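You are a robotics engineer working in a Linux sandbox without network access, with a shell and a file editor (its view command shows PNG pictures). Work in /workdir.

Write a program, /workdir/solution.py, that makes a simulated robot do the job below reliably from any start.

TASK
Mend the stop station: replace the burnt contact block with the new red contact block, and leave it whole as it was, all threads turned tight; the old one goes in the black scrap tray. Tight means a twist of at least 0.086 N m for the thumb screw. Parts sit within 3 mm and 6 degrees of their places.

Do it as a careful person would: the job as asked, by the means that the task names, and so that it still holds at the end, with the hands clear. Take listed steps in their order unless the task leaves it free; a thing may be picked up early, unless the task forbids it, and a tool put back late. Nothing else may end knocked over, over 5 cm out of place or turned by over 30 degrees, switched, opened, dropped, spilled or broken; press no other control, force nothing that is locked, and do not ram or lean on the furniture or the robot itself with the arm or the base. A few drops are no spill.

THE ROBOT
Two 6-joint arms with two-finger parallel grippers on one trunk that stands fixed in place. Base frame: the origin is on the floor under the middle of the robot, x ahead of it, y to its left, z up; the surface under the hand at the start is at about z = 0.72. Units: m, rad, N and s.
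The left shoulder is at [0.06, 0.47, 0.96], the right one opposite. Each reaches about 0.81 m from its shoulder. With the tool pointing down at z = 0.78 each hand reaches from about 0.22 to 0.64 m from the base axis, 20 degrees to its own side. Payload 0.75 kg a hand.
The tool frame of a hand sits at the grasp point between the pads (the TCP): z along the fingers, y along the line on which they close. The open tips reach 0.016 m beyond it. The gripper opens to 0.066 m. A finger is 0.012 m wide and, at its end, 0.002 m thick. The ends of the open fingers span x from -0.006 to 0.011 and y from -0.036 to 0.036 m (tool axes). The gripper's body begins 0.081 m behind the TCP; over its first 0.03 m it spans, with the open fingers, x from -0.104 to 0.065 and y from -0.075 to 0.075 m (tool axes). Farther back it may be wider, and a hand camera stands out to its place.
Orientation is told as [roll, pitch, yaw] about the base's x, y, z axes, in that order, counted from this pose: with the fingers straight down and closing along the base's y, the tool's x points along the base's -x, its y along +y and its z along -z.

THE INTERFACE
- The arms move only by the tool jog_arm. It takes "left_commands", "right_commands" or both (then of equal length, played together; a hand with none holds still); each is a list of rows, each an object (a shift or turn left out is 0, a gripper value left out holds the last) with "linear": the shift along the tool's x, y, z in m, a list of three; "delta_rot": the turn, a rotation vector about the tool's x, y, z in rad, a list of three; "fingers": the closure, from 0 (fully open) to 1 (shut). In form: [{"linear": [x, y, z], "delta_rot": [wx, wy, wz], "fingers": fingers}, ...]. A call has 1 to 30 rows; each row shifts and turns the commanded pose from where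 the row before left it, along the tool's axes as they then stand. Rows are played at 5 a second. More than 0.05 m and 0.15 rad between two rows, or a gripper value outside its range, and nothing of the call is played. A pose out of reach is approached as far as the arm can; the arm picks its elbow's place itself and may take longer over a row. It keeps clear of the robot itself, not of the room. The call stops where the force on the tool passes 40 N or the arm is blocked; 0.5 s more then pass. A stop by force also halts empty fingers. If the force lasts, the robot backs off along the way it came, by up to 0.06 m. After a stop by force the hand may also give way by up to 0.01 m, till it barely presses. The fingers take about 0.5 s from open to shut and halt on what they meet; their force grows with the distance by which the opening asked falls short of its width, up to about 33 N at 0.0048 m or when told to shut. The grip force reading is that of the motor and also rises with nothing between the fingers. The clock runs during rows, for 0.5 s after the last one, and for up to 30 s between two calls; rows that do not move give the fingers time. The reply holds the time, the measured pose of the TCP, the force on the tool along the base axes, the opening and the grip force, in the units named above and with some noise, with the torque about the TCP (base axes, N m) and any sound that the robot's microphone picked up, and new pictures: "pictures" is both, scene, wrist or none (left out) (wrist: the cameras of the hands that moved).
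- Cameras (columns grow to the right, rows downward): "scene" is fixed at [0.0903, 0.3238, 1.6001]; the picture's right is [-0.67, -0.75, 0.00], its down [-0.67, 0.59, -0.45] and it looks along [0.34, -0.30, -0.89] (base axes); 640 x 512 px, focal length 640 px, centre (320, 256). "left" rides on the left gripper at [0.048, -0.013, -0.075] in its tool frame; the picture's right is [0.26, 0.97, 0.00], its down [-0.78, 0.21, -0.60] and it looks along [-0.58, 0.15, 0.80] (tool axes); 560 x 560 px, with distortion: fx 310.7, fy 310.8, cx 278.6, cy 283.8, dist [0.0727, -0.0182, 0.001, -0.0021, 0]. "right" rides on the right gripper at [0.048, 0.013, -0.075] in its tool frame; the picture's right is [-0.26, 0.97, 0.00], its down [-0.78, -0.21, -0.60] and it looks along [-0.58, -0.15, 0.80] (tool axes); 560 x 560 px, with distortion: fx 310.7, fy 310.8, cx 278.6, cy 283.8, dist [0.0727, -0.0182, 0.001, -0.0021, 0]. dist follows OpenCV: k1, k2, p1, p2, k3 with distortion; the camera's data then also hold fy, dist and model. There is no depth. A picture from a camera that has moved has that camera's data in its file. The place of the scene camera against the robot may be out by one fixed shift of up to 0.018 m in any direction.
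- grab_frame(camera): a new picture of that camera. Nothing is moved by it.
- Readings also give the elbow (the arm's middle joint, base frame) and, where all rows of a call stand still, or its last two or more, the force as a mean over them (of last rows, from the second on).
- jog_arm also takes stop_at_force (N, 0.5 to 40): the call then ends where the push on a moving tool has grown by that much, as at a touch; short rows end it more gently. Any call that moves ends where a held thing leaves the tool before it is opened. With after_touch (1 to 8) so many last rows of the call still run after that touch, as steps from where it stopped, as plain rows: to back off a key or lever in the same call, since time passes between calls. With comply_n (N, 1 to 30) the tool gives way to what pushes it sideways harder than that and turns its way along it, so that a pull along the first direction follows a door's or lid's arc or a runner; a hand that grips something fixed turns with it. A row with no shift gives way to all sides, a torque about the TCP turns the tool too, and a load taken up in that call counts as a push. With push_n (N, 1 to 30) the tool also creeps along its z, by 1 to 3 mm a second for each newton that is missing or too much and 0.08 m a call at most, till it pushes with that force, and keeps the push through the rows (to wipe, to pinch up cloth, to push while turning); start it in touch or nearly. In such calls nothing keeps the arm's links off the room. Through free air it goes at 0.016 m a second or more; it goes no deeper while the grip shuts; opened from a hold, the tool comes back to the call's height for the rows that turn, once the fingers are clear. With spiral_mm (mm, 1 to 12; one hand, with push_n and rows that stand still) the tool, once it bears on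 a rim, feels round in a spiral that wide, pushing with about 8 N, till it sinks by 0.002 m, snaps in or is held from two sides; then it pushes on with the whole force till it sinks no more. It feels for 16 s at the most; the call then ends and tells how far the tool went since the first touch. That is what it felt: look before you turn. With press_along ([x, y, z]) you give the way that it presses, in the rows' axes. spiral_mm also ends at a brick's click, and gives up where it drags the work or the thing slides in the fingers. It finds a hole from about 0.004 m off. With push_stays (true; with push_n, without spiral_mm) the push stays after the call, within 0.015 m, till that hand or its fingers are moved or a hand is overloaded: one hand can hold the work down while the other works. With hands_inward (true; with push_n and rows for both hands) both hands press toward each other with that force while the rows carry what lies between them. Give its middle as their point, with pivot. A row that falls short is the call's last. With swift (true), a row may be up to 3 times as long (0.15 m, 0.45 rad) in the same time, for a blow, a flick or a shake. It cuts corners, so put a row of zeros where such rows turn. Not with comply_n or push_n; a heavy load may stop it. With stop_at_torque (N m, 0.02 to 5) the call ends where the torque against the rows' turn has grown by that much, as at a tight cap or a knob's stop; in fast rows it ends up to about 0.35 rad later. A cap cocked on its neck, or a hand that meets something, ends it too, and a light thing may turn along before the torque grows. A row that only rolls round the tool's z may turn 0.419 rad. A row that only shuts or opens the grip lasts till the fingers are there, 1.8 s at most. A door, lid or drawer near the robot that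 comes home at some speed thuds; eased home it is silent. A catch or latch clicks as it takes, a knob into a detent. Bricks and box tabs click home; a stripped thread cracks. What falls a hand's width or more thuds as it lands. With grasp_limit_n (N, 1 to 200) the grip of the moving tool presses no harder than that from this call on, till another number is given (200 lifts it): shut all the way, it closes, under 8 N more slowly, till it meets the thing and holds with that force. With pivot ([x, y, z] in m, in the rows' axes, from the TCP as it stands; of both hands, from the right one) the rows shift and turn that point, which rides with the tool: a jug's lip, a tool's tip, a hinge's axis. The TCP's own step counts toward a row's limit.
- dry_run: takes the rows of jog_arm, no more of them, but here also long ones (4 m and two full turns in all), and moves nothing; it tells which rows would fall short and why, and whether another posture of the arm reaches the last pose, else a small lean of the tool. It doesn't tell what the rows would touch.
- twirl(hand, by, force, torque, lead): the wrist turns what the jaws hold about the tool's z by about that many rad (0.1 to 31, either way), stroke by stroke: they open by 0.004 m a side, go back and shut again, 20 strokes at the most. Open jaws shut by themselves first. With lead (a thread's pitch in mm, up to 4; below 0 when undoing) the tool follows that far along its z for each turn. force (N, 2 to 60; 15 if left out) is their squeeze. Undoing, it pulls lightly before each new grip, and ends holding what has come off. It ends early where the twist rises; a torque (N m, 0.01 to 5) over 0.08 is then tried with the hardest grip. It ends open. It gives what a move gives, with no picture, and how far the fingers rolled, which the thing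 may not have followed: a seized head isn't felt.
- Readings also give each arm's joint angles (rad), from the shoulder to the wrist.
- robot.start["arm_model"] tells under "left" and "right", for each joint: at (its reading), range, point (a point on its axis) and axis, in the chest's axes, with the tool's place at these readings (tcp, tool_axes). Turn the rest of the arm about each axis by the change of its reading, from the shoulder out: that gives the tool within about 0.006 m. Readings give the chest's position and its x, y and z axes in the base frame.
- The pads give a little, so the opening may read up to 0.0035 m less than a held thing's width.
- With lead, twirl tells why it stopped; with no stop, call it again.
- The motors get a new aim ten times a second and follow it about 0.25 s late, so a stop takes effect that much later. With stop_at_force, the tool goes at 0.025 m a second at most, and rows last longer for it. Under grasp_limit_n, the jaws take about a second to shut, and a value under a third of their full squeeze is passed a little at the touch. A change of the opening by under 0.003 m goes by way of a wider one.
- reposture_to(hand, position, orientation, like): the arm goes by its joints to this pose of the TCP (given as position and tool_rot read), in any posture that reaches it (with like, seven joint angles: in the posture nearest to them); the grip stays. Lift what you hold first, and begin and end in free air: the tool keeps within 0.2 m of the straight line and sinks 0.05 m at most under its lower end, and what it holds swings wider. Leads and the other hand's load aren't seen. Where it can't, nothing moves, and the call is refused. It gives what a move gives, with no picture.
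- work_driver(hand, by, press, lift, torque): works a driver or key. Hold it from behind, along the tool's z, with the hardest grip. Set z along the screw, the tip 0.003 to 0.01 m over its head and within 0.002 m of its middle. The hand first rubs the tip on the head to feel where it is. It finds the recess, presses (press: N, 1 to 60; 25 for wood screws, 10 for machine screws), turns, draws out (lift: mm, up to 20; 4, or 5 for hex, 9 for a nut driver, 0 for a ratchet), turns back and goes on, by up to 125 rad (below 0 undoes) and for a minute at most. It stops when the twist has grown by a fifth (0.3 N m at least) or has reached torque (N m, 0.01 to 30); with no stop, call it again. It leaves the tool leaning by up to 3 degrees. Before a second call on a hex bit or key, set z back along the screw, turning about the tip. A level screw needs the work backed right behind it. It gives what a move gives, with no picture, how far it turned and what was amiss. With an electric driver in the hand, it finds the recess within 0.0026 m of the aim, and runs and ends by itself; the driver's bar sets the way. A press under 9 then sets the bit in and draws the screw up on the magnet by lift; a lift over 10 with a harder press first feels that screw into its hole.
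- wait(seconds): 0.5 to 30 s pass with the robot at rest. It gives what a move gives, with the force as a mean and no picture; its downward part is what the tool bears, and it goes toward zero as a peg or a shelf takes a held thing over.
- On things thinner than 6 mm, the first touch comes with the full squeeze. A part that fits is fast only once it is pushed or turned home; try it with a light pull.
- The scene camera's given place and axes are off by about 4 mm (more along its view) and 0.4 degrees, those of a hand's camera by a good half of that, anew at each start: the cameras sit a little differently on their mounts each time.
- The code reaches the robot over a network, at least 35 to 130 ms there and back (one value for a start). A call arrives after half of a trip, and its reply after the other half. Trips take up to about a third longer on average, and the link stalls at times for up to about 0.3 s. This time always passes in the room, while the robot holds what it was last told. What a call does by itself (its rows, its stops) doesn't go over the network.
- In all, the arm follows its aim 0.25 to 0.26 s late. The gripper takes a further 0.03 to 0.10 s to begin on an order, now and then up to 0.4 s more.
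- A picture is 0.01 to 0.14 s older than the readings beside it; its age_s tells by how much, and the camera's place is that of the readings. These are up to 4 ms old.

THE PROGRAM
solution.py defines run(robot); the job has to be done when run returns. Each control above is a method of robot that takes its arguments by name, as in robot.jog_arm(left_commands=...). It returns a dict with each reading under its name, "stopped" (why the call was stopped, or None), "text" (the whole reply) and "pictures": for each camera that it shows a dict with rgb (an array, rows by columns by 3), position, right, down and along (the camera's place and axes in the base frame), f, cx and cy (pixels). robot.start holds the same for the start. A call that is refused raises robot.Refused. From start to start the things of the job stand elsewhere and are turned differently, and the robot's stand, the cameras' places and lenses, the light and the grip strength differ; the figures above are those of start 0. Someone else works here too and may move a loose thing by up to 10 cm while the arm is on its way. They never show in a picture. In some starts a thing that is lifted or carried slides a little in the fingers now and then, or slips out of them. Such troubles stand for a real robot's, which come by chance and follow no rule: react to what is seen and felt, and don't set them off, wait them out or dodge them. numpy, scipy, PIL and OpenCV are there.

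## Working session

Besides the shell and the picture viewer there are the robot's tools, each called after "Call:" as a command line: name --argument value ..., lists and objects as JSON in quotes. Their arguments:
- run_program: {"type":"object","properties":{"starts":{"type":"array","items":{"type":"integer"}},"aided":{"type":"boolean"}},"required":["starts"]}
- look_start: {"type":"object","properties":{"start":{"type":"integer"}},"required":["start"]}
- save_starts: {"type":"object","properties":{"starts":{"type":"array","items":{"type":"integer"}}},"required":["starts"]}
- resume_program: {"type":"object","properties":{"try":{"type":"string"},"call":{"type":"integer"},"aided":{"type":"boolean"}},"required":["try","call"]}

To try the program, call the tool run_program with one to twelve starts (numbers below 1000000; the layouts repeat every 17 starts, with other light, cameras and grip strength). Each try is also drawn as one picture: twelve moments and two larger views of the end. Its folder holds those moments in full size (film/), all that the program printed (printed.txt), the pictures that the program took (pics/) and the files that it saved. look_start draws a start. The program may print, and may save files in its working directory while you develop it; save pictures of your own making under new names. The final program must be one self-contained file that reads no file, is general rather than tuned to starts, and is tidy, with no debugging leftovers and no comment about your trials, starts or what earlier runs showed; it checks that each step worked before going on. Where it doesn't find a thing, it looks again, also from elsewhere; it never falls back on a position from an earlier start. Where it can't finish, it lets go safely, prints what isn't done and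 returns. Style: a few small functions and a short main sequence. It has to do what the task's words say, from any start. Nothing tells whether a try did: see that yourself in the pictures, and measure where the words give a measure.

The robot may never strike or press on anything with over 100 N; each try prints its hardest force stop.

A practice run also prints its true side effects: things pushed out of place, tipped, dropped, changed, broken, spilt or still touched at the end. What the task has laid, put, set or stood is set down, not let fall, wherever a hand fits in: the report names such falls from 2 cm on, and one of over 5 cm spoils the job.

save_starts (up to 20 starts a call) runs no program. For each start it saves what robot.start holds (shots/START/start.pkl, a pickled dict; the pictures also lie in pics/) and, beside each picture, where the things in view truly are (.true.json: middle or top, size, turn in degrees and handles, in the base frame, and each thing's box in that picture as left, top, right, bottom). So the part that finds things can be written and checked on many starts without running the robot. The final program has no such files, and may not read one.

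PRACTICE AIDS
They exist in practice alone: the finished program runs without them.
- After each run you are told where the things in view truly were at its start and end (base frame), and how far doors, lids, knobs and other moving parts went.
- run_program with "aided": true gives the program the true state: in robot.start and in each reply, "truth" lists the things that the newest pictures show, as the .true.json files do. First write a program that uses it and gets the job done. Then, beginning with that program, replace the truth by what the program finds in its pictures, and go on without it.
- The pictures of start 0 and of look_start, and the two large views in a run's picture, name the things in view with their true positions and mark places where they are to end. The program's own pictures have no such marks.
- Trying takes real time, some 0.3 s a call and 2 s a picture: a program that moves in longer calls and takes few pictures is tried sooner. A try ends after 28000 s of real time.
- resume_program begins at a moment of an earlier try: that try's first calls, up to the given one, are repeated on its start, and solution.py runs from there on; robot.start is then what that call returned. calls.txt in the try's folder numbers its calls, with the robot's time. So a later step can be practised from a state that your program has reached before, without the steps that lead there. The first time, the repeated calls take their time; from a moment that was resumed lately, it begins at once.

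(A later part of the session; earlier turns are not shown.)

```bash
cd /workdir; cat dev/f_job.py; cat dev/dbg.py; cat mk.sh
```

```text
# ---------------------------------------------------------------- the job

STANDS = [(0, (0.3, 0.5)), (0, (0.3, 0.3)), (0, (0.42, 0.25)), (0, (0.32, 0.05)), (1, (0.34, 0.0))]


def loose_block(name, shape):
    faces = tuple(block_faces(shape))
    return Thing(name, spread=SMALL, leans=(0, 10, 20, 25, 30), faces=faces, **faces[0])


def by_the_ends(thing):
    """A block as it is gripped the long way."""
    length = np.ptp(thing.points[:, 1])
    return replace(thing, yaws=(0, np.pi), width=length - MM, opening=length + 9 * MM)


class Job:
    """The hands, the things, and the steps; each step can be begun again after a trouble."""

    def __init__(self, robot):
        self.hands = self.left, self.right = Hand(robot, 'left'), Hand(robot, 'right')
        self.left.other, self.right.other = self.right, self.left
        self.lid = Thing('lid', LID, LARGE, period=2 * np.pi, height=75, yaws=(0,), width=0.03, opening=0.045)
        self.plate = Thing('plate', PLATE, LARGE, height=56, yaws=(np.pi / 2,), width=0.055, squeeze=18)
        self.new, self.burnt = loose_block('new block', block('red')), loose_block('burnt block', BURNT)
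        self.base, self.tray = Thing('base', BOSSES + PLATE, LARGE), Thing('tray', TRAY, SMALL)
        self.station, self.on_table, self.caught = self.lid, [self.lid], set(SCREWS)
        self.home = self.free = self.seat = self.sound = None

    def refresh(self, thing):
        """Looks for a thing, unless its place is known."""
        if not thing.sure:
            find(self.hands, thing, [other for other in self.on_table if other not in (thing, self.tray)])

    def find_things(self):
        for thing in (self.new, self.tray):
            self.refresh(thing)
            self.on_table += [thing] * (thing not in self.on_table)

    def calibrate(self):
        calibrate(self.hands, self.lid)
        self.home, self.lid.sure = self.lid.place, True

    def survey(self):
        self.refresh(self.lid)
        self.free = survey([(self.hands[k], point, EYES[0]) for k, point in STANDS], self.lid)

    def free_places(self, thing, yaws, margin):
        """The places for a thing, and the room at each, with a margin round the other things of the job."""
        others = [other for other in self.on_table if other is not thing]
        return free_places(self.free & np.all([other.beside(FIELD, margin) for other in others], 0), thing, yaws)

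    def overreach(self, places):
        """By how much the station, at these places (x, y, yaw), lies beyond what the hands reach."""
        def at(x, y):
            spun = (x + 1j * y) * MM * np.exp(1j * places[:, 2])
            return places[:, :2] + np.c_[spun.real, spun.imag]

        far = [np.minimum(*(hand.distance(at(*screw)) for hand in self.hands)) - 0.592 for screw in SCREWS]
        near = [TRUNK_FRONT + 0.085 - at(*screw)[:, 0] for screw in SCREWS]
        return np.max([*far, *near, self.right.distance(at(50, 0)) - 0.705, self.left.distance(at(0, 0)) - 0.58], 0)

    def slide_station(self, place):
        """Slides the shut station over the table by the collar of its middle button."""
        hand, lid = self.left, self.lid
        grasp(hand, lid, grip_on(hand, lid, lid), lid)
        hold, lid.sure = inv(hand.pose) @ lid.place, False
        hand.move(raised(lid.place, 3 * MM) @ inv(hold), 0.002)
        hand.settle(raised(place, 3 * MM) @ inv(hold), 4.5 * MM, 0.006)
        hand.move(place @ inv(hold), 0.002)
        hand.load, hand.hold = lid, hold
        release(hand, 0)
        look(hand, lid)

    def draw_station_near(self):
        self.refresh(self.lid)
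        now = np.r_[self.lid.place[:2, 3], yaw_of(self.lid.place)]
        if self.overreach(now[None])[0] > 0:
            self.survey()
            places, room = self.free_places(self.lid, now[2] + np.arange(-24, 25, 6) * DEG, 0.012)
            beyond = self.overreach(places)
            cost = np.linalg.norm((places - now) * [1, 1, 0.1], axis=1)
            cost += 2 * np.maximum(0.012 - room, 0) + 3 * np.maximum(beyond + 0.012, 0)
            self.slide_station(cheapest(places, cost, (room > 4 * MM) & (beyond < -3 * MM), 'station'))

    def slide_station_back(self):
        self.refresh(self.lid)
        moved = difference(self.lid.place, self.home)
        if np.linalg.norm(moved[:2]) > 0.02 or abs(moved[5]) > 10 * DEG:
            self.slide_station(self.home)

    def screw_hand(self, screw):
        self.refresh(self.lid)
        left, right = (hand.distance(self.lid.at(*screw, 0)) for hand in self.hands)
        return self.left if left < max(0.57, right) else self.right

    def undo(self, screw):
        """Turns a screw till it is out of its thread; it stays in the lid."""
        hand, lid = self.screw_hand(screw), self.lid
        rise = np.clip(screw_rise(hand, lid, screw) - 1, 0, TRAVEL)
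        reach_screw(hand, lid, screw, -1)
        for k in range(min(8, 2 + int((TRAVEL - rise) / PITCH * 2 * np.pi / STROKE))):
            rise, _ = stroke(hand, lid, screw, rise, roll_rows(-STROKE), 18 if k else FULL)
        if screw_rise(hand, lid, screw) < 0.6 * TRAVEL:
            raise Trouble('the screw has not come up')
        self.caught.discard(screw)

    def tighten(self, screw):
        hand, lid = self.screw_hand(screw), self.lid
        rise, resists = np.clip(screw_rise(hand, lid, screw), 0, TRAVEL), False
        reach_screw(hand, lid, screw, 1)
        for _ in range(13):
            if (resists or rise < PITCH) and pull_tight(hand, lid, screw, rise):
                break
            rise, resists = stroke(hand, lid, screw, rise, roll_rows(STROKE), stop_at_torque=0.9 * TIGHT)
        else:
            raise Trouble('the screw does not get tight')
        if screw_rise(hand, lid, screw) > 0.4 * TRAVEL:
            raise Trouble('the screw has not gone down')

    def shut(self):
        """Whether the lid sits on the base. Each time that it comes to, its screws catch in their threads."""
        lid = self.lid
        if self.station is self.base and self.left.load is not lid:
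            self.refresh(lid)
            if seated(lid, self.base):
                lid.rest, lid.fallen, self.station, self.caught = 0, False, lid, set(SCREWS)
                self.on_table = [thing for thing in self.on_table if thing not in (lid, self.base)] + [lid]
        return self.station is lid

    def lower_lid(self):
        carry(self.left, self.base.place)
        push_home(self.left, self.base, np.eye(4), 11.5, 5)
        look(self.left, self.lid)

    def take(self, thing):
        """Gets the lid or the plate into the left hand."""
        if self.left.load is not thing:
            self.refresh(thing)
            grasp(self.left, thing, grip_on(self.left, thing, self.station), thing)
            if thing is self.station:
                self.base.place, self.base.sure, self.station = thing.level, True, self.base
                self.on_table.append(self.base)
            lift(self.left, thing)

    def storing_place(self, thing):
        """A free place near the left arm, and out of the right arm's way, for the lid or the plate."""
        now = np.r_[self.station.place[:2, 3], yaw_of(self.station.place)]
        places, room = self.free_places(thing, now[2] + np.arange(-45, 91, 15) * DEG, 0.022)
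        cost = np.linalg.norm((places - now) * [1, 1, 0.08], axis=1) + 12 * np.maximum(0.02 - room, 0)
        handy = (abs(self.left.distance(places) - 0.38) < 0.14) & (self.right.distance(places) > 0.86)
        return cheapest(places, cost, handy & (room > 4 * MM), thing.name)

    def meeting_place(self, thing):
        """A free place for a block that one hand reaches upright, and the other by leaning along the block."""
        places, room = self.free_places(thing, [hand.bearing((0.35, 0)) + np.pi / 2 for hand in self.hands], 8 * MM)
        by_left = places[:, 2] == places[0, 2]
        left, right = (hand.distance(places) for hand in self.hands)
        leaning, straight = np.where(by_left, [left, right], [right, left])
        cost = 8 * np.maximum(0.028 - room, 0) + np.maximum(left, 0.56) + 0.5 * np.maximum(right, 0.56)
        handy = (leaning < 0.645) & (straight < 0.575) & (places[:, 0] > TRUNK_FRONT + 0.095)
        return cheapest(places, cost, handy & (room > 8 * MM), thing.name)

    def put_down(self, hand):
        thing = hand.load
        place = self.storing_place(thing) if thing in (self.lid, self.plate) else self.meeting_place(thing)
        try:
            place = landing(hand, place, self.station, thing.leans)
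            carry(hand, place)
            if thing is self.lid and gone(scene(hand), self.base):
                self.lower_lid()
                raise Trouble('the base has come up with the lid')
            set_down(hand, place)
        except Trouble:
            self.free &= np.linalg.norm(FIELD - place[:3, 3], axis=2) > 0.01
            raise
        self.on_table += [thing] * (thing not in self.on_table)
        look(hand, thing)

    def lay_aside(self, thing):
        if thing.place is None:
            thing.place, thing.sure = self.base.level, True
        self.take(thing)
        self.put_down(self.left)

    def take_lid_off(self):
        if self.shut():
            for screw in sorted(self.caught):
                self.undo(screw)
        self.lay_aside(self.lid)

    def take_back(self, thing):
        """Gets the lid or the plate squarely into the left hand; if it lies askew it is first laid flat."""
        self.refresh(self.base)
        self.refresh(thing)
        if thing.askew:
            self.lay_aside(thing)
        self.take(thing)

    def find_burnt_seat(self):
        """Tells the two red seats apart: only the sound block has a white plunger."""
        hand, base = self.left, self.base
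        base.shape = open_base(hidden=RED_SEATS)
        self.refresh(base)
        local = upright([-0.04, 0, 0.1], np.pi / 2)
        hand.hover(base.place @ local)
        hand.fingers(OPEN)
        view = approach(hand, base, local, (10,))
        plungers = [apply(base.place, box(2, 2, 34, 34, x)) for x in RED_SEATS]
        white = view.sample(view.layer('white'), np.array(plungers))[0].mean(1)
        if white.min() > 0.6 * white.max():
            raise Trouble('the burnt block cannot be told from the sound one')
        burnt, sound = np.array(RED_SEATS)[white.argsort()]
        self.seat, self.sound = pose(p=np.array([burnt, 0, SEAT_FLOOR]) * MM), sound
        base.shape = open_base([sound], [burnt])

    def pull_burnt(self):
        hand, base, burnt = self.left, self.base, self.burnt
        if burnt.place is not None:
            return
        self.refresh(base)
        hold_down(self.right, base, self.seat)
        seated = replace(burnt, leans=(0,), place=base.place @ self.seat)
        grasp(hand, seated, grip_on(hand, seated, base), base)
        start = hand.pose
        for _ in range(4):
            if hand.pose[2, 3] < start[2, 3] + 9 * MM:
                hand.move(raised(start, 0.013), 0.002)
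        if 'pop' not in hand.heard + self.right.heard:
            hand.move(start, 0.002)
            raise Trouble('the burnt block does not come out')
        burnt.place, burnt.sure, base.shape = hand.pose @ inv(start) @ seated.place, True, open_base([self.sound])
        self.right.state = 'busy'
        lift(hand, burnt)

    def fetch(self, hand, thing):
        """Gets a block into a hand; if that has no proper grip on it there, the block is first moved."""
        if thing not in (hand.load, hand.other.load):
            self.refresh(thing)
            for way, taker in product((thing, by_the_ends(thing)), (hand, hand.other)):
                grip = grip_on(taker, way, self.station)
                if grip is not None:
                    break
            grasp(taker, way, grip, thing)
            lift(taker, thing)
        holder = hand if hand.load is thing else hand.other
        if holder is not hand or hand.span > thing.opening:
            self.put_down(holder)
            grasp(hand, thing, grip_on(hand, thing, self.station), thing)
            lift(hand, thing)

    def in_tray(self, hand):
        middle = on_table(*self.tray.place[:2, 3], hand.bearing(self.tray.place[:3, 3]) + np.pi / 2)
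        return landing(hand, middle, self.station, (*hand.load.leans, 40))

    def scrap_burnt(self):
        burnt, tray = self.burnt, self.tray
        self.refresh(tray)
        hand = self.left if self.left.distance(tray.place[:3, 3]) < 0.675 else self.right
        self.fetch(hand, burnt)
        carry(hand, self.in_tray(hand))
        look(hand, tray, 0.03)
        set_down(hand, self.in_tray(hand), 4 * MM)
        if rust_in(hand.view(), tray) < 120:
            burnt.sure = False
            raise Trouble('the burnt block does not show in the tray')
        self.on_table = [thing for thing in self.on_table if thing is not burnt]

    def fit_new(self):
        hand, base, new = self.left, self.base, self.new
        self.refresh(base)
        self.refresh(new)
        if new.shape is not new.faces[0]['shape']:
            raise Trouble('the new block has fallen over')
        self.fetch(hand, new)
        seat = inv(base.place) @ landing(hand, base.place @ self.seat, base)
        carry(hand, base.place @ seat)
        approach(hand, base, seat, (45, 19, 11))
        push_home(hand, base, seat, SEAT_RIM - SEAT_FLOOR, 10)
        base.shape = open_base(RED_SEATS)
        self.on_table.remove(new)

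    def fit_plate(self):
        hand, base = self.left, self.base
        self.take_back(self.plate)
        carry(hand, base.place)
        approach(hand, base, np.eye(4), (50, 13))
        push_home(hand, base, np.eye(4), 7.5, 4)
        look(hand, self.plate)
        if not seated(self.plate, base):
            raise Trouble('the plate does not sit flat on the base')
        base.shape, base.place = BOSSES + PLATE, self.plate.place
        self.on_table.remove(self.plate)

    def fit_lid(self):
        hand, base = self.left, self.base
        if not self.shut():
            self.take_back(self.lid)
            far, near = (pose(p=[0, y, 0]) for y in (0.088, -0.1))
            aside = far if hand.distance((base.place @ far)[:3, 3]) < 0.58 else near
            carry(hand, base.place @ aside)
            approach(hand, base, aside, (52,))
            self.lower_lid()
        if not self.shut():
            raise Trouble('the lid does not sit flat on the base')

    def back_off(self):
        """After a trouble: lets go of what is not being carried, and rises clear."""
        for hand in self.hands:
            if hand.state != 'parked':
                hand.jog([STILL] * 5)
                if hand.lost:
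                    hand.load.sure, hand.load.fallen = False, True
                    release(hand, -hand.load.points[:, 2].min())
                if not hand.load and hand.gap > 2 * MM:
                    hand.fingers(min(hand.gap + 0.01, OPEN))
                hand.rise(hand.pose[2, 3] + 0.02, 0.005)
                hand.rise(carry_height(hand) if hand.load else CLEAR)

    def insist(self, step, *args):
        """Does a step, trying again after a trouble. False if it can't be done."""
        for attempt in range(6):
            try:
                if attempt:
                    self.back_off()
                step(*args)
                return True
            except (Trouble, self.left.robot.Refused) as trouble:
                print('Trouble:', trouble)
        return False

    def leave(self):
        """Sets down what the hands still hold, and takes them clear."""
        self.back_off()
        for hand in self.hands:
            if hand.load:
                self.put_down(hand)
            hand.park()


def cheapest(places, cost, allowed, name):
    if not allowed.any():
        raise Trouble(f'there is no free place for the {name}')
    return on_table(*places[allowed][cost[allowed].argmin()])


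def run(robot):
    job = Job(robot)
    steps = [('find the station', job.calibrate),
             ('find the new block and the tray', job.find_things),
             ('draw the station into reach', job.draw_station_near),
             *(('undo a screw', job.undo, screw) for screw in SCREWS),
             ('find room on the table', job.survey),
             ('take the lid off', job.take_lid_off),
             ('take the plate off', job.lay_aside, job.plate),
             ('find the burnt block', job.find_burnt_seat),
             ('pull the burnt block', job.pull_burnt),
             ('put the burnt block in the tray', job.scrap_burnt),
             ('fit the new block', job.fit_new),
             ('put the plate back', job.fit_plate),
             ('put the lid back', job.fit_lid),
             *(('tighten a screw', job.tighten, screw) for screw in SCREWS),
             ('slide the station back', job.slide_station_back)]
    while steps and job.insist(*steps[0][1:]):
        steps.pop(0)
    job.insist(job.leave)
    print('Not done: ' + '; '.join(step[0] for step in steps) if steps else 'Done.')


import pickle, time, copy, traceback
np.set_printoptions(precision=3, suppress=True, linewidth=220)
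LOG=[]; FITS=[]; STATES=[]; NOW={'t':0,'step':'','truth':{}}; OUT=open('log.txt','w'); T0=time.time()
def say(*a): print('%6.1f'%NOW['t'],*a,file=OUT,flush=True)
def mmdeg(d): return np.round(np.array(d)*[1e3,1e3,1e3,57.3,57.3,57.3],1)
_note=Hand.note
def _n(self,reply):
    r=_note(self,reply); NOW['t']=reply['t']; self.reply=reply; NOW['gaps']=(reply['left_finger_gap'],reply['right_finger_gap'])
    if reply.get('heard') or reply.get('stopped'): say('    !',self.side,reply.get('heard') or '',(reply.get('stopped') or '')[:110])
    return r
Hand.note=_n
_view=Hand.view
def _v(self):
    v=_view(self); r=self.reply; pic=dict(r['pictures'][self.side]); pic['rgb']=cv2.imencode('.jpg',pic['rgb'],[1,95])[1].tobytes(); v.k=len(LOG)
    LOG.append(dict(side=self.side,pic=pic,camera=v.camera.copy(),covers=v.covers,mount=self.mount.copy(),gap=self.gap,t=r['t'],truth=r.get('truth'),tag=NOW['step'],joints=self.joints,offsets=self.offsets))
    NOW['truth']={t['name']:t for t in sorted(r.get('truth') or [],key=lambda t:-np.linalg.norm(np.array(t.get('centre') or t.get('top'))[:2]-self.pose[:2,3]))}
    return v
Hand.view=_v
TRUE={'lid':'stop station lid','new block':'red contact block','burnt block':'burnt contact block','tray':'black scrap tray','base':'stop station base'}
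def tr(name):
    t=NOW['truth'].get(TRUE.get(name)) or next((t for n,t in NOW['truth'].items() if name in n),None)
    s=NOW['truth'].get('thumb screw') if name=='lid' and t else None
    return '' if not t else 'true %s %s tilt %s'%(t.get('centre'),t.get('yaw'),t.get('tilt'))+(' screw %.0f'%((s['yaw']-t['yaw']+180)%360-180) if s else '')
_refit=refit
def refit(view,shape,place,spread):
    s,p=_refit(view,shape,place,spread); NOW['fit']=(s,mmdeg(difference(p,place))); FITS.append((getattr(view,'k',-1),shape,place,p,s,spread,len(view.covers))); return s,p
_look=look
def look(hand,thing,*a):
    NOW['fit']=(-1,0); old=thing.place
    try: return _look(hand,thing,*a)
    finally: say('  look',len(LOG)-1,hand.side[0],thing.name,'%.2f'%NOW['fit'][0],mmdeg(difference(thing.place,old)),'at',np.round(thing.place[:3,3],3),'%.0f'%np.degrees(yaw_of(thing.place)),tr(thing.name))
_check=check_load
def check_load(hand,view):
    NOW['fit']=(-1,0); load=hand.load; old=hand.hold
    try: return _check(hand,view)
    finally: say('  held',len(LOG)-1,hand.side[0],load.name,'%.2f'%NOW['fit'][0],mmdeg(difference(hand.hold,old)) if hand.hold is not old else 'kept','gap %.1f'%(hand.gap*1e3),tr(load.name))
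_spot=spot
def spot(view,thing,*a):
    ok=_spot(view,thing,*a); say('  spot',getattr(view,'k','scene'),thing.name,ok,'' if not ok else (np.round(thing.place[:3,3],3),round(np.degrees(yaw_of(thing.place)))),tr(thing.name)); return ok
def traced(f,fmt):
    def g(*a,**k):
        r=f(*a,**k); say('  '+f.__name__,fmt(r,*a)); return r
    return g
fit_joints=traced(fit_joints,lambda r,hands,*a:'%d %s %s'%(len(r),np.round(np.degrees(hands[0].offsets),1),np.round(np.degrees(hands[1].offsets),1)))
true_mount=traced(true_mount,lambda r,v,m,g:'%.2f %s'%(r[0],np.round((r[1]-m)[:3,3]*1e3,1)))
screw_rise=traced(screw_rise,lambda r,*a:'%s view %d'%(r,len(LOG)-1))
_stroke=stroke
def stroke(h,lid,screw,rise,rows,*a,**k):
    NOW['j']=None; r=_stroke(h,lid,screw,rise,rows,*a,**k); say('  stroke %.2f rolled %.2f rise %.2f %s'%(sum(x['delta_rot'][2] for x in rows),NOW['rolled'],r[0],'STOP'*r[1])); return r
cheapest=traced(cheapest,lambda r,p,c,a,n:'%s %s %.0f cost %.3f of %d'%(n,np.round(r[:2,3],3),np.degrees(yaw_of(r)),c[a].min(),a.sum()))
grasp=traced(grasp,lambda r,h,t,g,*a:'%s %s gap %.1f off %s lean %.0f'%(h.side,t.name,h.gap*1e3,mmdeg(difference(inv(t.place)@h.pose,g)),np.degrees(np.arccos(-g[2,2]))))
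gone=traced(gone,lambda r,v,t:'%s %.2f'%(r,bare_table(v)[1][~t.beside(FIELD,0)].mean()))
rust_in=traced(rust_in,lambda r,*a:'%s view %d'%(r,len(LOG)-1))
_jog=Hand.jog
def _j(self,rows,**k):
    j=self.joints[5]; r=_jog(self,rows,**k)
    if 'grasp_limit_n' in k: NOW['rolled']=abs(self.joints[5]-j)
    if 0: say('    twist',r[self.side+'_wrist_torque'],'gap %.1f grip %.0f'%(self.gap*1e3,r[self.side+'_gripper_force']))
    return r
Hand.jog=_j
pull_tight=traced(pull_tight,lambda r,*a:'%s'%r)
leaning_in=traced(leaning_in,lambda r,h,b,*a:'%s'%np.round(h.joints_for(b.place@r),2))
_press=Hand.press
def _p(self,f,**k):
    a=self.pose; _press(self,f,**k); say('  press',self.side,f,mmdeg(difference(self.pose,a)),self.reply[self.side+'_ft_force'],'z %.1f'%(((self.pose@self.hold)[2,3]-TABLE)*1e3))
Hand.press=_p
_move=Hand.move
def _m(self,target,step=.03):
    _move(self,target,step)
    if step<.0025: say('    move',mmdeg(difference(self.pose,target)),self.reply[self.side+'_ft_force'])
Hand.move=_m
_init=Trouble.__init__
def _t(self,*a): _init(self,*a); say('TROUBLE',*a,'| gaps',NOW.get('gaps'))
Trouble.__init__=_t
_insist=Job.insist
RESUME=None
def snapshot(job):
    d={k:v for k,v in vars(job).items() if k not in('hands','left','right')}
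    things={k:dict(vars(v)) for k,v in d.items() if isinstance(v,Thing) and k!='station'}
    name=lambda t: next((k for k in things if d[k] is t),None)
    return copy.deepcopy(dict(things=things,station=name(job.station),on_table=[name(t) for t in job.on_table],rest={k:v for k,v in d.items() if not isinstance(v,Thing) and k!='on_table'},
        hands=[dict(offsets=h.offsets,mount=h.mount,hold=h.hold,state=h.state,lead=h.lead,load=name(h.load)) for h in job.hands]))
def restore(job,s,reply):
    for k,v in s['things'].items(): vars(getattr(job,k)).update(v)
    vars(job).update(s['rest']); job.station=getattr(job,s['station']); job.on_table=[getattr(job,k) for k in s['on_table']]
    for h,v in zip(job.hands,s['hands']): vars(h).update(v); h.load=v['load'] and getattr(job,v['load']); h.note(reply)
def _i(self,step,*args):
    k=NOW['k']=NOW.get('k',-1)+1
    if RESUME:
        if k<RESUME[1]: return True
        if k==RESUME[1]: restore(self,dict(pickle.load(open(f'/workdir/runs/{RESUME[0]}/log.pkl','rb'))['states'])[k],NOW['resumed'])
    NOW['step']=step.__name__; say('STEP',k,step.__name__,[getattr(a,'name',a) for a in args],'real %.0f cpu %.0f'%(time.time()-T0,time.process_time())); STATES.append((k,snapshot(self)))
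    return _insist(self,step,*args)
Job.insist=_i
_run=run
def run(robot):
    if RESUME: NOW['resumed']=robot.start; robot.start=pickle.load(open(f'/workdir/runs/{RESUME[0]}/log.pkl','rb'))['start']
    try: _run(robot)
    except Exception: say(traceback.format_exc()); print(traceback.format_exc()[-600:])
    finally: say('END real %.0f cpu %.0f'%(time.time()-T0,time.process_time())); pickle.dump(dict(views=LOG,fits=FITS,states=STATES,start=robot.start),open('log.pkl','wb'))
DROPS={}; STOP=99
_play=Hand.play
def _pl(self,rows,**k):
    far=np.linalg.norm(np.sum([r.get('linear',[0,0,0]) for r in rows],0)[:2])
    key=self.load and (self.load.name,NOW['step'])
    if key in DROPS and DROPS[key] and far>.1 and len(rows)>6:
        n=max(1,min(int(len(rows)*DROPS[key].pop(0)),len(rows)-3)); rows=[dict(r) for r in rows[:n+2]]
        rows[n].update(grip_row(self.load.width+.008)); _play(self,rows); self.fingers(0); self.lead=np.zeros(6)
        raise Trouble('INJECTED drop of '+self.load.name)
    return _play(self,rows,**k)
Hand.play=_pl
_i2=Job.insist
def _i3(self,step,*a): return NOW.get('k',-1)+1<STOP and _i2(self,step,*a)
Job.insist=_i3
SLIPS={}
_lift=lift
def lift(hand,thing):
    _lift(hand,thing); key=(thing.name,NOW['step'])
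    if SLIPS.get(key):
        SLIPS[key]-=1; hand.fingers(hand.gap+.008); hand.fingers(0); raise Trouble('INJECTED slip of '+thing.name)
cat dev/a_geom.py dev/b_vis.py dev/c_arm.py dev/d_find.py dev/e_hand.py dev/f_job.py "$@" > solution.py
```

```bash
cd /workdir; cat dev/c_arm.py; cat dev/d_find.py
```

```text
# ---------------------------------------------------------------- moving

JOINTS = [0, 1, 3, 4, 5, 6]
STICK = np.array([2.5, 29, 7, 2.6, 2.8, 2.8]) * 1e-3        # by how much a joint's aim must lead before it moves
MISREAD = np.array([1.2, 0.5, 0.7, 3, 1.7, 2]) * DEG        # by how much a joint's reading is usually off
RAIL, PADDLE = box(20, 80, -91, -89), box(22, 28, -111, -81, -82)       # the gripper's wide parts, in the tool frame
TRUNK_FRONT, TRUNK_TOP = 0.19, 0.875
OPEN, FULL = 0.066, 200
STILL = {'linear': [0, 0, 0]}
CLEAR, HIGH = TABLE + 0.125, TABLE + 0.25                   # heights over the things at hand, and over the furniture
EYES = [(0.08, 0, 0.33), (0.22, 0.08, 0.36), (0, -0.08, 0.33), (0.14, -0.03, 0.24), (0.03, 0.03, 0.23)]


def grip_row(gap):
    return {'fingers': float(np.clip(1 - gap / OPEN, 0, 1))}


def roll_rows(angle):
    n = int(abs(angle) / 0.41) + 1
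    return [{'delta_rot': [0, 0, angle / n]}] * n


class Hand:
    """One arm. Its poses are true ones: its joints' readings are corrected by what its camera has shown."""

    def __init__(self, robot, side):
        self.robot, self.side, self.other = robot, side, None
        model, chest = robot.start['arm_model'][side], np.array(robot.start['chest position'])
        self.zero, self.limits = np.array(model['at'])[JOINTS], np.array(model['range'])[JOINTS]
        self.points, self.axes = np.array(model['point'])[JOINTS] + chest, np.array(model['axis'])[JOINTS]
        self.axes /= np.linalg.norm(self.axes, axis=1)[:, None]
        self.home = pose(Rotation.from_matrix(np.array(model['tool_axes']).T).as_matrix(), model['tcp'] + chest)
        self.limits += np.outer([0.05, 0.025, 0.25, 0.05, 0.05, 0.05], [1, -1])
        self.limits[3], self.limits[4, 0] = (-1.6, 1.6), 0.25               # a straight wrist would flip over
        self.shoulder, self.offsets, self.lead = self.points[1], np.zeros(6), np.zeros(6)
        self.load, self.hold, self.span, self.state, self.heard = None, np.eye(4), 0, 'busy', ''
        self.note(robot.start)
        self.mount = inv(self.pose) @ View(robot.start['pictures'][side]).camera

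    def note(self, reply):
        """Takes in the readings of a reply."""
        turn = Rotation.from_euler('xyz', reply[self.side + '_tool_rot']).as_matrix()
        read = pose(turn @ DOWN, reply[self.side + '_position'])
        self.joints = self.solve(read, np.array(reply[self.side + '_joint angles'])[JOINTS])
        self.gap, self.upthrust = reply[self.side + '_finger_gap'], reply[self.side + '_ft_force'][2]
        self.heard += str(reply.get('heard') or '')
        return reply

    @property
    def pose(self):
        return self.forward(self.joints + self.offsets)[0]

    def bearing(self, point):
        return np.arctan2(point[1] - self.shoulder[1], point[0] - self.shoulder[0])

    def distance(self, points):
        return np.linalg.norm(np.asarray(points)[..., :2] - self.shoulder[:2], axis=-1)

    def forward(self, joints):
        """The tool's pose at these joint angles, and its Jacobian."""
        T, axes, points = np.eye(4), [], []
        for R, axis, point in zip(rot(self.axes * (joints - self.zero)[:, None]), self.axes, self.points):
            axes.append(T[:3, :3] @ axis)
            points.append(apply(T, point))
            T = T @ pose(R, point - R @ point)
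        T = T @ self.home
        return T, np.vstack([np.cross(axes, T[:3, 3] - points).T, np.transpose(axes)])

    def solve(self, target, joints):
        for _ in range(25):
            T, J = self.forward(joints)
            miss = difference(target, T)
            if abs(miss).max() < 1e-6:
                break
            step = np.linalg.solve(J.T @ J + 1e-5 * np.eye(6), J.T @ miss)
            joints = joints + step / max(1, abs(step).max() / 0.4)
        return joints

    def joints_for(self, target):
        """The joint readings for a pose; None where it is out of reach. The wrist rolls as far as it may."""
        bearing = self.bearing(target[:3, 3])
        swing, roll = bearing * self.axes[0, 2], wrap(yaw_of(target) - bearing) * np.sign(self.axes[5, 2])
        true = self.solve(target, np.array([swing, 0.5, 1.4, 0, 1.2, roll]))
        joints = true - self.offsets
        joints[5] = np.clip(wrap(joints[5]), *self.limits[5])
        fits = ((joints >= self.limits[:, 0]) & (joints <= self.limits[:, 1])).all()
        return joints if fits and abs(difference(target, self.forward(true)[0])).max() < 1e-4 else None

    def reaches(self, target):
        """Whether a pose is in reach, with some roll to spare and the gripper clear of the trunk."""
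        joints = self.joints_for(target)
        if joints is None or abs(joints[5]) > self.limits[5, 1] - 0.1:
            return False
        body = apply(self.forward(joints)[0], np.vstack([RAIL, PADDLE * [0.7, 0.5, 1]]))
        return ((body[:, 0] > TRUNK_FRONT) | (body[:, 2] > TRUNK_TOP)).all()

    def farther(self, target, by):
        """A pose moved straight away from the shoulder."""
        return pose(p=rot([0, 0, self.bearing(target[:3, 3])]) @ [by, 0, 0]) @ target

    @property
    def lost(self):
        """Whether the fingers have come together since they took up their load."""
        return self.load is not None and abs(self.gap - self.span) > 4 * MM

    def jog(self, rows, **options):
        self.state = 'busy'
        return self.note(self.robot.jog_arm(**{self.side + '_commands': rows}, **options))

    def play(self, rows, **options):
        """Plays rows that must not be cut short."""
        for i in range(0, len(rows), 30):
            stopped = self.jog(rows[i:i + 30], **options)['stopped']
            if stopped:
                self.lead = np.zeros(6)
                raise Trouble(f'the {self.side} hand was {stopped}')

    def follow(self, path):
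        """Plays a list of aims, the first of which is the present one."""
        steps = [inv(a) @ b for a, b in zip(path, path[1:])]
        self.play([{'linear': T[:3, 3].tolist(), 'delta_rot': rotvec(T[:3, :3]).tolist()} for T in steps])

    def move(self, target, step=0.03):
        """Goes straight to a pose, leading each joint by as much as its friction holds it back."""
        goal = self.joints_for(target)
        if goal is None:
            raise Trouble(f'the {self.side} hand cannot reach {target[:3, 3].round(3)}')
        stick = STICK * [1, self.distance(apply(target, [0, 0, -0.12])), 1, 1, 1, 1]  # the shoulder's grows with reach
        aim = goal + stick * np.clip((goal - self.joints) / 1.5e-3, -1, 1)
        first, last = self.forward(self.joints + self.lead)[0], self.forward(aim)[0]
        turn = (aim[0] - self.joints[0]) * self.axes[0, 2] + (aim[5] - self.joints[5]) * self.axes[5, 2]
        turn += wrap(yaw_of(last) - yaw_of(first) - turn)
        rest = difference(last, turned(first, -turn))
        step *= min(1, goal[2] / 1.4, max(self.joints[2], 0.3) / 1.4)       # a stretched elbow has to turn faster
        n = int(max(np.linalg.norm(rest[:3]) / step, (abs(turn) + np.linalg.norm(rest[3:])) / 0.13)) + 1
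        self.follow([nudged(turned(first, -turn * t), rest * t) for t in np.linspace(0, 1, n + 1)])
        self.lead = np.clip(aim - self.joints, -stick, stick)
        if not self.near(target, 0.03):
            raise Trouble(f'the {self.side} hand fell short of {target[:3, 3].round(3)}')

    def near(self, target, slack):
        miss = difference(target, self.pose)
        return np.linalg.norm(miss[:3]) < slack and np.linalg.norm(miss[3:]) < slack / 0.07

    def settle(self, target, slack=0.7 * MM, step=0.007):
        """Moves to a pose and corrects until the readings agree with it, or the tool comes to rest on something."""
        for tries in range(6):
            if self.near(target, slack) or (tries and self.upthrust > 15):
                return
            self.move(target, step)

    def relax(self):
        """Takes the lead off the joints, so that they do not creep on."""
        self.follow([self.forward(self.joints + self.lead)[0], self.forward(self.joints)[0]])
        self.lead = np.zeros(6)

    def press(self, force, **options):
        """Creeps straight down until the tool, or what it holds, presses with this force."""
        self.play([STILL] * 10, push_n=force, press_along=(-self.pose[2, :3]).tolist(), **options)

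    def drawn_in(self, target):
        """The pose, drawn toward the shoulder till it is in reach."""
        nearer = (self.farther(target, -5 * MM * k) for k in range(60))
        return next((T for T in nearer if self.joints_for(T) is not None), target)

    def rise(self, z, step=0.03):
        if self.pose[2, 3] < z - 5 * MM:
            self.move(self.drawn_in(raised(self.pose, z - self.pose[2, 3])), step)

    def hover(self, target, z=CLEAR):
        """Goes up to a clear height, and across to over a pose."""
        self.other.park()
        self.rise(z)
        self.move(self.drawn_in(raised(target, z - target[2, 3])), 0.015 if self.load else 0.03)

    def overlook(self, point, eye=EYES[0]):
        """Goes to where the camera has a point in view; the eye is told as (back, aside, up) from the point."""
        self.other.park()
        back = max(min(eye[0], self.distance(point) - 0.2), 0.03)
        for more in np.arange(0, 0.4, 0.02):
            sight = rot([0, 0, self.bearing(point)]) @ [back + more, -eye[1], -eye[2]]
            lean = np.arctan2(np.hypot(*sight[:2]), eye[2]) - 19 * DEG
            R = rot([0, 0, np.arctan2(sight[1], sight[0])]) @ rot([0, -lean, 0]) @ DOWN
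            target = pose(R, np.r_[point[:2], TABLE] - sight - R @ self.mount[:3, 3])
            if self.reaches(target):
                break
        self.rise(CLEAR)
        self.move(target)

    def park(self):
        if self.state == 'busy':
            self.rise(CLEAR)
            self.rise(HIGH)
            self.move(upright([self.shoulder[0] + 0.27, self.shoulder[1], HIGH + 0.07], 0))
            self.state = 'parked'

    def fingers(self, gap, squeeze=FULL):
        self.play([grip_row(gap)], grasp_limit_n=squeeze)

    def view(self):
        """A new picture from the hand."""
        view = View(self.jog([STILL] * 2, pictures='wrist')['pictures'][self.side])
        view.camera = self.pose @ self.mount
        for hand in (self,) if self.other.state == 'parked' else (self, self.other):
            view.covers += [apply(inv(view.camera) @ hand.pose, body) for body in finger_bodies(hand.gap)]
        return view


# ---------------------------------------------------------------- finding things

LARGE = np.r_[5 * MM, 5 * MM, 1.2 * MM, 0.6 * DEG, 0.6 * DEG, 1.5 * DEG]     # how far a thing may be from where
SMALL = np.r_[4 * MM, 4 * MM, 0.8 * MM, 0.1 * DEG, 0.1 * DEG, 3 * DEG]       # it is expected, by its size
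LOOSE = np.repeat([6 * MM, 4 * DEG], 3)                                      # or after a fall
CELL = 4 * MM
FIELD = np.dstack(np.meshgrid(np.arange(0.1, 0.7, CELL), np.arange(-0.4, 0.9, CELL), [TABLE]))


@dataclass(eq=False)
class Thing:
    """A shape, how it is gripped, and where it was last seen."""
    name: str
    shape: list
    spread: np.ndarray
    period: float = np.pi                       # the turn after which it looks the same
    height: float = 0                           # of the tool over its frame when gripped, mm
    yaws: tuple = (np.pi / 2, -np.pi / 2)
    leans: tuple = (0,)
    width: float = 0
    opening: float = OPEN
    squeeze: float = FULL
    place: np.ndarray = None
    rest: float = 0                             # the height of its frame over the table when at rest
    sure: bool = False
    fallen: bool = False                        # it may then lie askew, or on another face
    faces: tuple = ({},)                        # what is different about it on each face that it can lie on

    @property
    def points(self):
        return np.vstack([points for _, points in self.shape])

    @property
    def level(self):
        """Its place, laid level on what it rests on."""
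        return raised(on_table(*self.place[:2, 3], yaw_of(self.place)), self.rest)

    @property
    def askew(self):
        return self.fallen and np.linalg.norm(difference(self.place, self.level) / LOOSE) > 1

    def at(self, x, y, z):
        return apply(self.place, np.array([x, y, z]) * MM)

    def beside(self, points, margin=5 * MM):
        """Which points lie outside its footprint."""
        return (abs(apply(inv(self.level), points))[..., :2] > abs(self.points[:, :2]).max(0) + margin).any(-1)


def check_load(hand, view):
    """Sees whether the load has slid in the fingers; it then counts as covering a part of the view."""
    load, spread = hand.load, np.repeat([2 * MM, 3 * DEG], 3)
    if hand.lost:
        raise Trouble(f'the {load.name} is not in the hand')
    kept = fit(view, load.shape, hand.pose @ hand.hold, spread / 1000, 2)[0]
    share, place = refit(view, load.shape, hand.pose @ hand.hold, spread)
    if share > max(kept + 0.15, 0.5):
        hand.hold = inv(hand.pose) @ place
    elif kept < 0.4:
        raise Trouble(f'the {load.name} does not show in the hand')
    view.covers += [apply(inv(view.camera) @ hand.pose @ hand.hold, points) for _, points in load.shape]


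def picture(hand):
    view = hand.view()
    if hand.load:
        check_load(hand, view)
    return view


def scene(hand):
    return View(hand.robot.grab_frame(camera='scene')['pictures']['scene'])


def look(hand, thing, radius=0):
    """Measures a thing's place anew from where the hand is, and searches within a radius if it has moved."""
    view = picture(hand)
    if hand.load and sum(len(part[1]) for part in outline(view, thing.shape, inv(view.camera) @ thing.level)) < 40:
        return view                                                         # hidden by the load
    share, place = refit(view, thing.shape, *((thing.place, LOOSE) if thing.askew else (thing.level, thing.spread)))
    if share > 0.55:
        thing.place = place
    elif not (radius and spot(view, thing, thing.place[:3, 3], radius, thing.spread)):
        thing.sure = False
        raise Trouble(f'the {thing.name} is not where it was')
    return view


def spot(view, thing, middle, radius, spread, others=()):
    """Looks for a thing round a point in one view, but not on the other things. Gives how well it shows, or 0."""
    if thing.fallen:
        return spot_fallen(view, thing, middle, radius, spread, others)
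    fits = [(0, None) if thing.place is None else fit(view, thing.shape, thing.level, spread)]
    if fits[0][0] < 0.8:
        turns = np.arange(0, thing.period, 15 * DEG) + (0 if thing.place is None else yaw_of(thing.place)) - np.pi / 2
        places = search(view, thing.shape, np.r_[middle[:2], TABLE + thing.rest], radius, turns, others)
        found = [refit(view, thing.shape, place, spread * [2, 2, 1, 1, 1, 4]) for place in places]
        fits += [(share, place) for share, place in found if all(other.beside(place[:3, 3]) for other in others)]
    return take_best(thing, fits)


def take_best(thing, fits):
    share, place = max(fits, key=lambda found: found[0], default=(0, None))
    if share < 0.68:
        return 0
    thing.place = place
    return share


def spot_fallen(view, thing, middle, radius, spread, others):
    """Like spot, for a thing that may lie on any of its faces or, if it has but one, lean on something."""
    ways = [replace(thing, fallen=False, **face) for face in thing.faces]
    shares = [spot(view, way, middle, radius, spread, others)
              * view.shows(apply(inv(view.camera) @ way.place, way.points)).mean() for way in ways]
    if max(shares) > 0.6:
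        vars(thing).update(vars(ways[np.argmax(shares)]), fallen=True)
        return max(shares)
    places, centre = [thing.place], pose(p=thing.shape[0][1].mean(0))
    if len(ways) == 1:
        turns = np.arange(-6, 6) * 15 * DEG + yaw_of(thing.place)
        tilts = [centre @ pose(rot([roll, pitch, 0]) @ rot([0, 0, flip])) @ inv(centre) for flip, roll, pitch
                 in product(np.arange(0, thing.period, np.pi), (0, 0.4, -0.4), (0, 0.25, -0.25))]
        level = search(view, thing.shape[:1], np.r_[middle[:2], TABLE + thing.rest + 0.025], radius, turns)
        places += [place @ tilt for place, tilt in product(level, tilts)]
    return take_best(thing, [fit(view, thing.shape, place, 3 * LOOSE, 24) for place in places])


def locate(hands, thing, others):
    """Finds a thing roughly: in the scene camera's picture, or else by going over the table."""
    for hand in hands:
        hand.park()
    rough = np.r_[5 * MM, 5 * MM, 8 * MM, 3 * DEG, 3 * DEG, 3 * DEG]
    if spot(scene(hands[0]), thing, [0.4, 0.12], 0.42, rough * [1, 1, 1, 0.2, 0.2, 1], others):
        return
    for point in [(0.32, 0.05), (0.48, 0.1), (0.45, 0.3), (0.3, 0.28), (0.3, 0.5), (0.3, -0.15), (0.48, -0.12)]:
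        hand = min(hands, key=lambda hand: hand.distance(point))
        hand.overlook(point)
        if spot(picture(hand), thing, point, 0.16, rough, others):
            return
    raise Trouble(f'the {thing.name} is nowhere to be seen')


def find(hands, thing, others):
    """Finds a thing with the camera of the nearer free hand, where it was last seen or else anywhere on the table."""
    for attempt in range(2):
        if thing.place is None or attempt:
            locate(hands, thing, others)
        middle = thing.place[:3, 3]
        seer = min(hands, key=lambda hand: hand.distance(middle) + (hand.load is not None))
        for eye in EYES[:3]:
            seer.overlook(middle, eye)
            if spot(picture(seer), thing, middle, 0.15, thing.spread, others):
                thing.sure = True
                return
    raise Trouble(f'the {thing.name} does not show from near')


def fit_joints(hands, lid, sightings):
    """Sets the joints' offsets and the lid's place by the sightings. Gives the hand of each sighting that agrees."""
    def misses(x):
        place, offsets = on_table(*x[12:]), dict(zip(hands, x[:12].reshape(2, 6)))
        seen = [hand.forward(joints + offsets[hand])[0] @ hand.mount @ local for hand, joints, local in sightings]
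        return np.array([difference(T, place) for T in seen]) / np.repeat([MM, DEG], 3)

    first = np.r_[hands[0].offsets, hands[1].offsets, lid.place[:2, 3], yaw_of(lid.place)]
    x = least_squares(lambda x: np.r_[misses(x).ravel(), 0.7 * x[:12] / np.tile(MISREAD, 2)], first,
                      x_scale=0.01, loss='soft_l1', f_scale=1.5).x
    (hands[0].offsets, hands[1].offsets), lid.place = x[:12].reshape(2, 6), on_table(*x[12:])
    return [hand for (hand, _, _), miss in zip(sightings, misses(x)) if abs(miss).max() < 4]


def calibrate(hands, lid):
    """Learns where the cameras sit and how far the joints' readings are off, by viewing the lid from all round."""
    locate(hands, lid, ())
    sightings, agreeing, rough = [], [], np.r_[8 * MM, 8 * MM, 10 * MM, 5 * DEG, 5 * DEG, 3 * DEG]
    for hand in hands:
        hand.fingers(OPEN)
        best, hand.offsets = 0.5, np.zeros(6)
        for eye in EYES:
            middle = lid.place[:3, 3]
            hand.overlook(middle, eye)
            view = hand.view()
            share, mount = true_mount(view, hand.mount, hand.gap)
            if share > best:
                best, hand.mount = share, mount
            if spot(view, lid, middle, 0.12, rough):
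                sightings.append((hand, hand.joints, inv(view.camera) @ lid.place))
                agreeing = fit_joints(hands, lid, sightings)
        if best == 0.5 or agreeing.count(hand) < 3:
            raise Trouble(f'the {hand.side} camera could not be calibrated')


def bare_table(view):
    """Which cells of the table show in a view, and which of them look bare."""
    image = np.log(cv2.GaussianBlur(view.rgb, (0, 0), 1.2) + 10)
    slope = np.hypot(*(cv2.Sobel(image.mean(2), -1, *order) for order in ((1, 0), (0, 1)))) / 8
    (colour, shows), (slope, _) = view.sample(image, FIELD), view.sample(cv2.dilate(slope, np.ones((3, 3))), FIELD)
    eye, light = view.camera[:3, 3], colour.mean(2)
    shows &= np.linalg.norm(FIELD[..., :2] - eye[:2], axis=2) < 1.3 * (eye[2] - TABLE)
    tint = colour - light[..., None]
    grey = shows & (light > np.log(100)) & (np.linalg.norm(tint, axis=2) < 0.2)
    cast = np.median(tint[grey], 0) if grey.any() else 0
    return shows, (light > np.log(75)) & (np.linalg.norm(tint - cast, axis=2) < 0.07) & (slope < 0.03)


def gone(view, thing):
    """Whether the table shows bare where a thing stood."""
    return bare_table(view)[1][~thing.beside(FIELD, 0)].mean() > 0.8


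def survey(stands, station):
    """The cells of the table that are free, as seen from some stands (hand, point, eye); the station counts as free."""
    seen, taken = np.zeros((2, *FIELD.shape[:2]), bool)
    for hand, point, eye in stands:
        hand.overlook(point, eye)
        view = picture(hand)
        view.covers.append(apply(inv(view.camera) @ station.level, box(124, 48, 0, 60)))
        view.covers.append(apply(inv(view.camera) @ station.level, box(105, 36, 60, 90)))
        shows, bare = bare_table(view)
        seen, taken = seen | shows, taken | (shows & ~bare)
    free = (seen | ~station.beside(FIELD, 0.03)) & ~taken
    past_edge = (taken.sum(0) > 0.5 * seen.sum(0)) & (FIELD[0, :, 0] < min(station.place[0, 3] - 0.03, 0.33))
    return free & ~np.maximum.accumulate(past_edge[::-1])[::-1]


def free_places(free, thing, yaws):
    """Places (x, y, yaw) all over the table, and the room that the thing would have round it at each."""
    room = cv2.distanceTransform(np.pad(free, 1).astype(np.uint8), cv2.DIST_L2, 5)[1:-1, 1:-1] * CELL
    half = abs(thing.points[:, :2]).max(0)
    footprint = np.dstack(np.meshgrid(*(np.linspace(-h, h, int(h / 0.012) + 2) for h in half), [0])).reshape(-1, 3)
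    middles, places, rooms = FIELD[room > 0][::3], [], []
    for yaw in yaws:
        cells = (middles[:, None] + footprint @ rot([0, 0, yaw]).T - FIELD[0, 0]) / CELL
        rooms.append(map_coordinates(room, [cells[..., 1], cells[..., 0]], order=1).min(1))
        places.append(np.c_[middles[:, :2], np.full(len(middles), yaw)])
    return np.vstack(places), np.concatenate(rooms)
```

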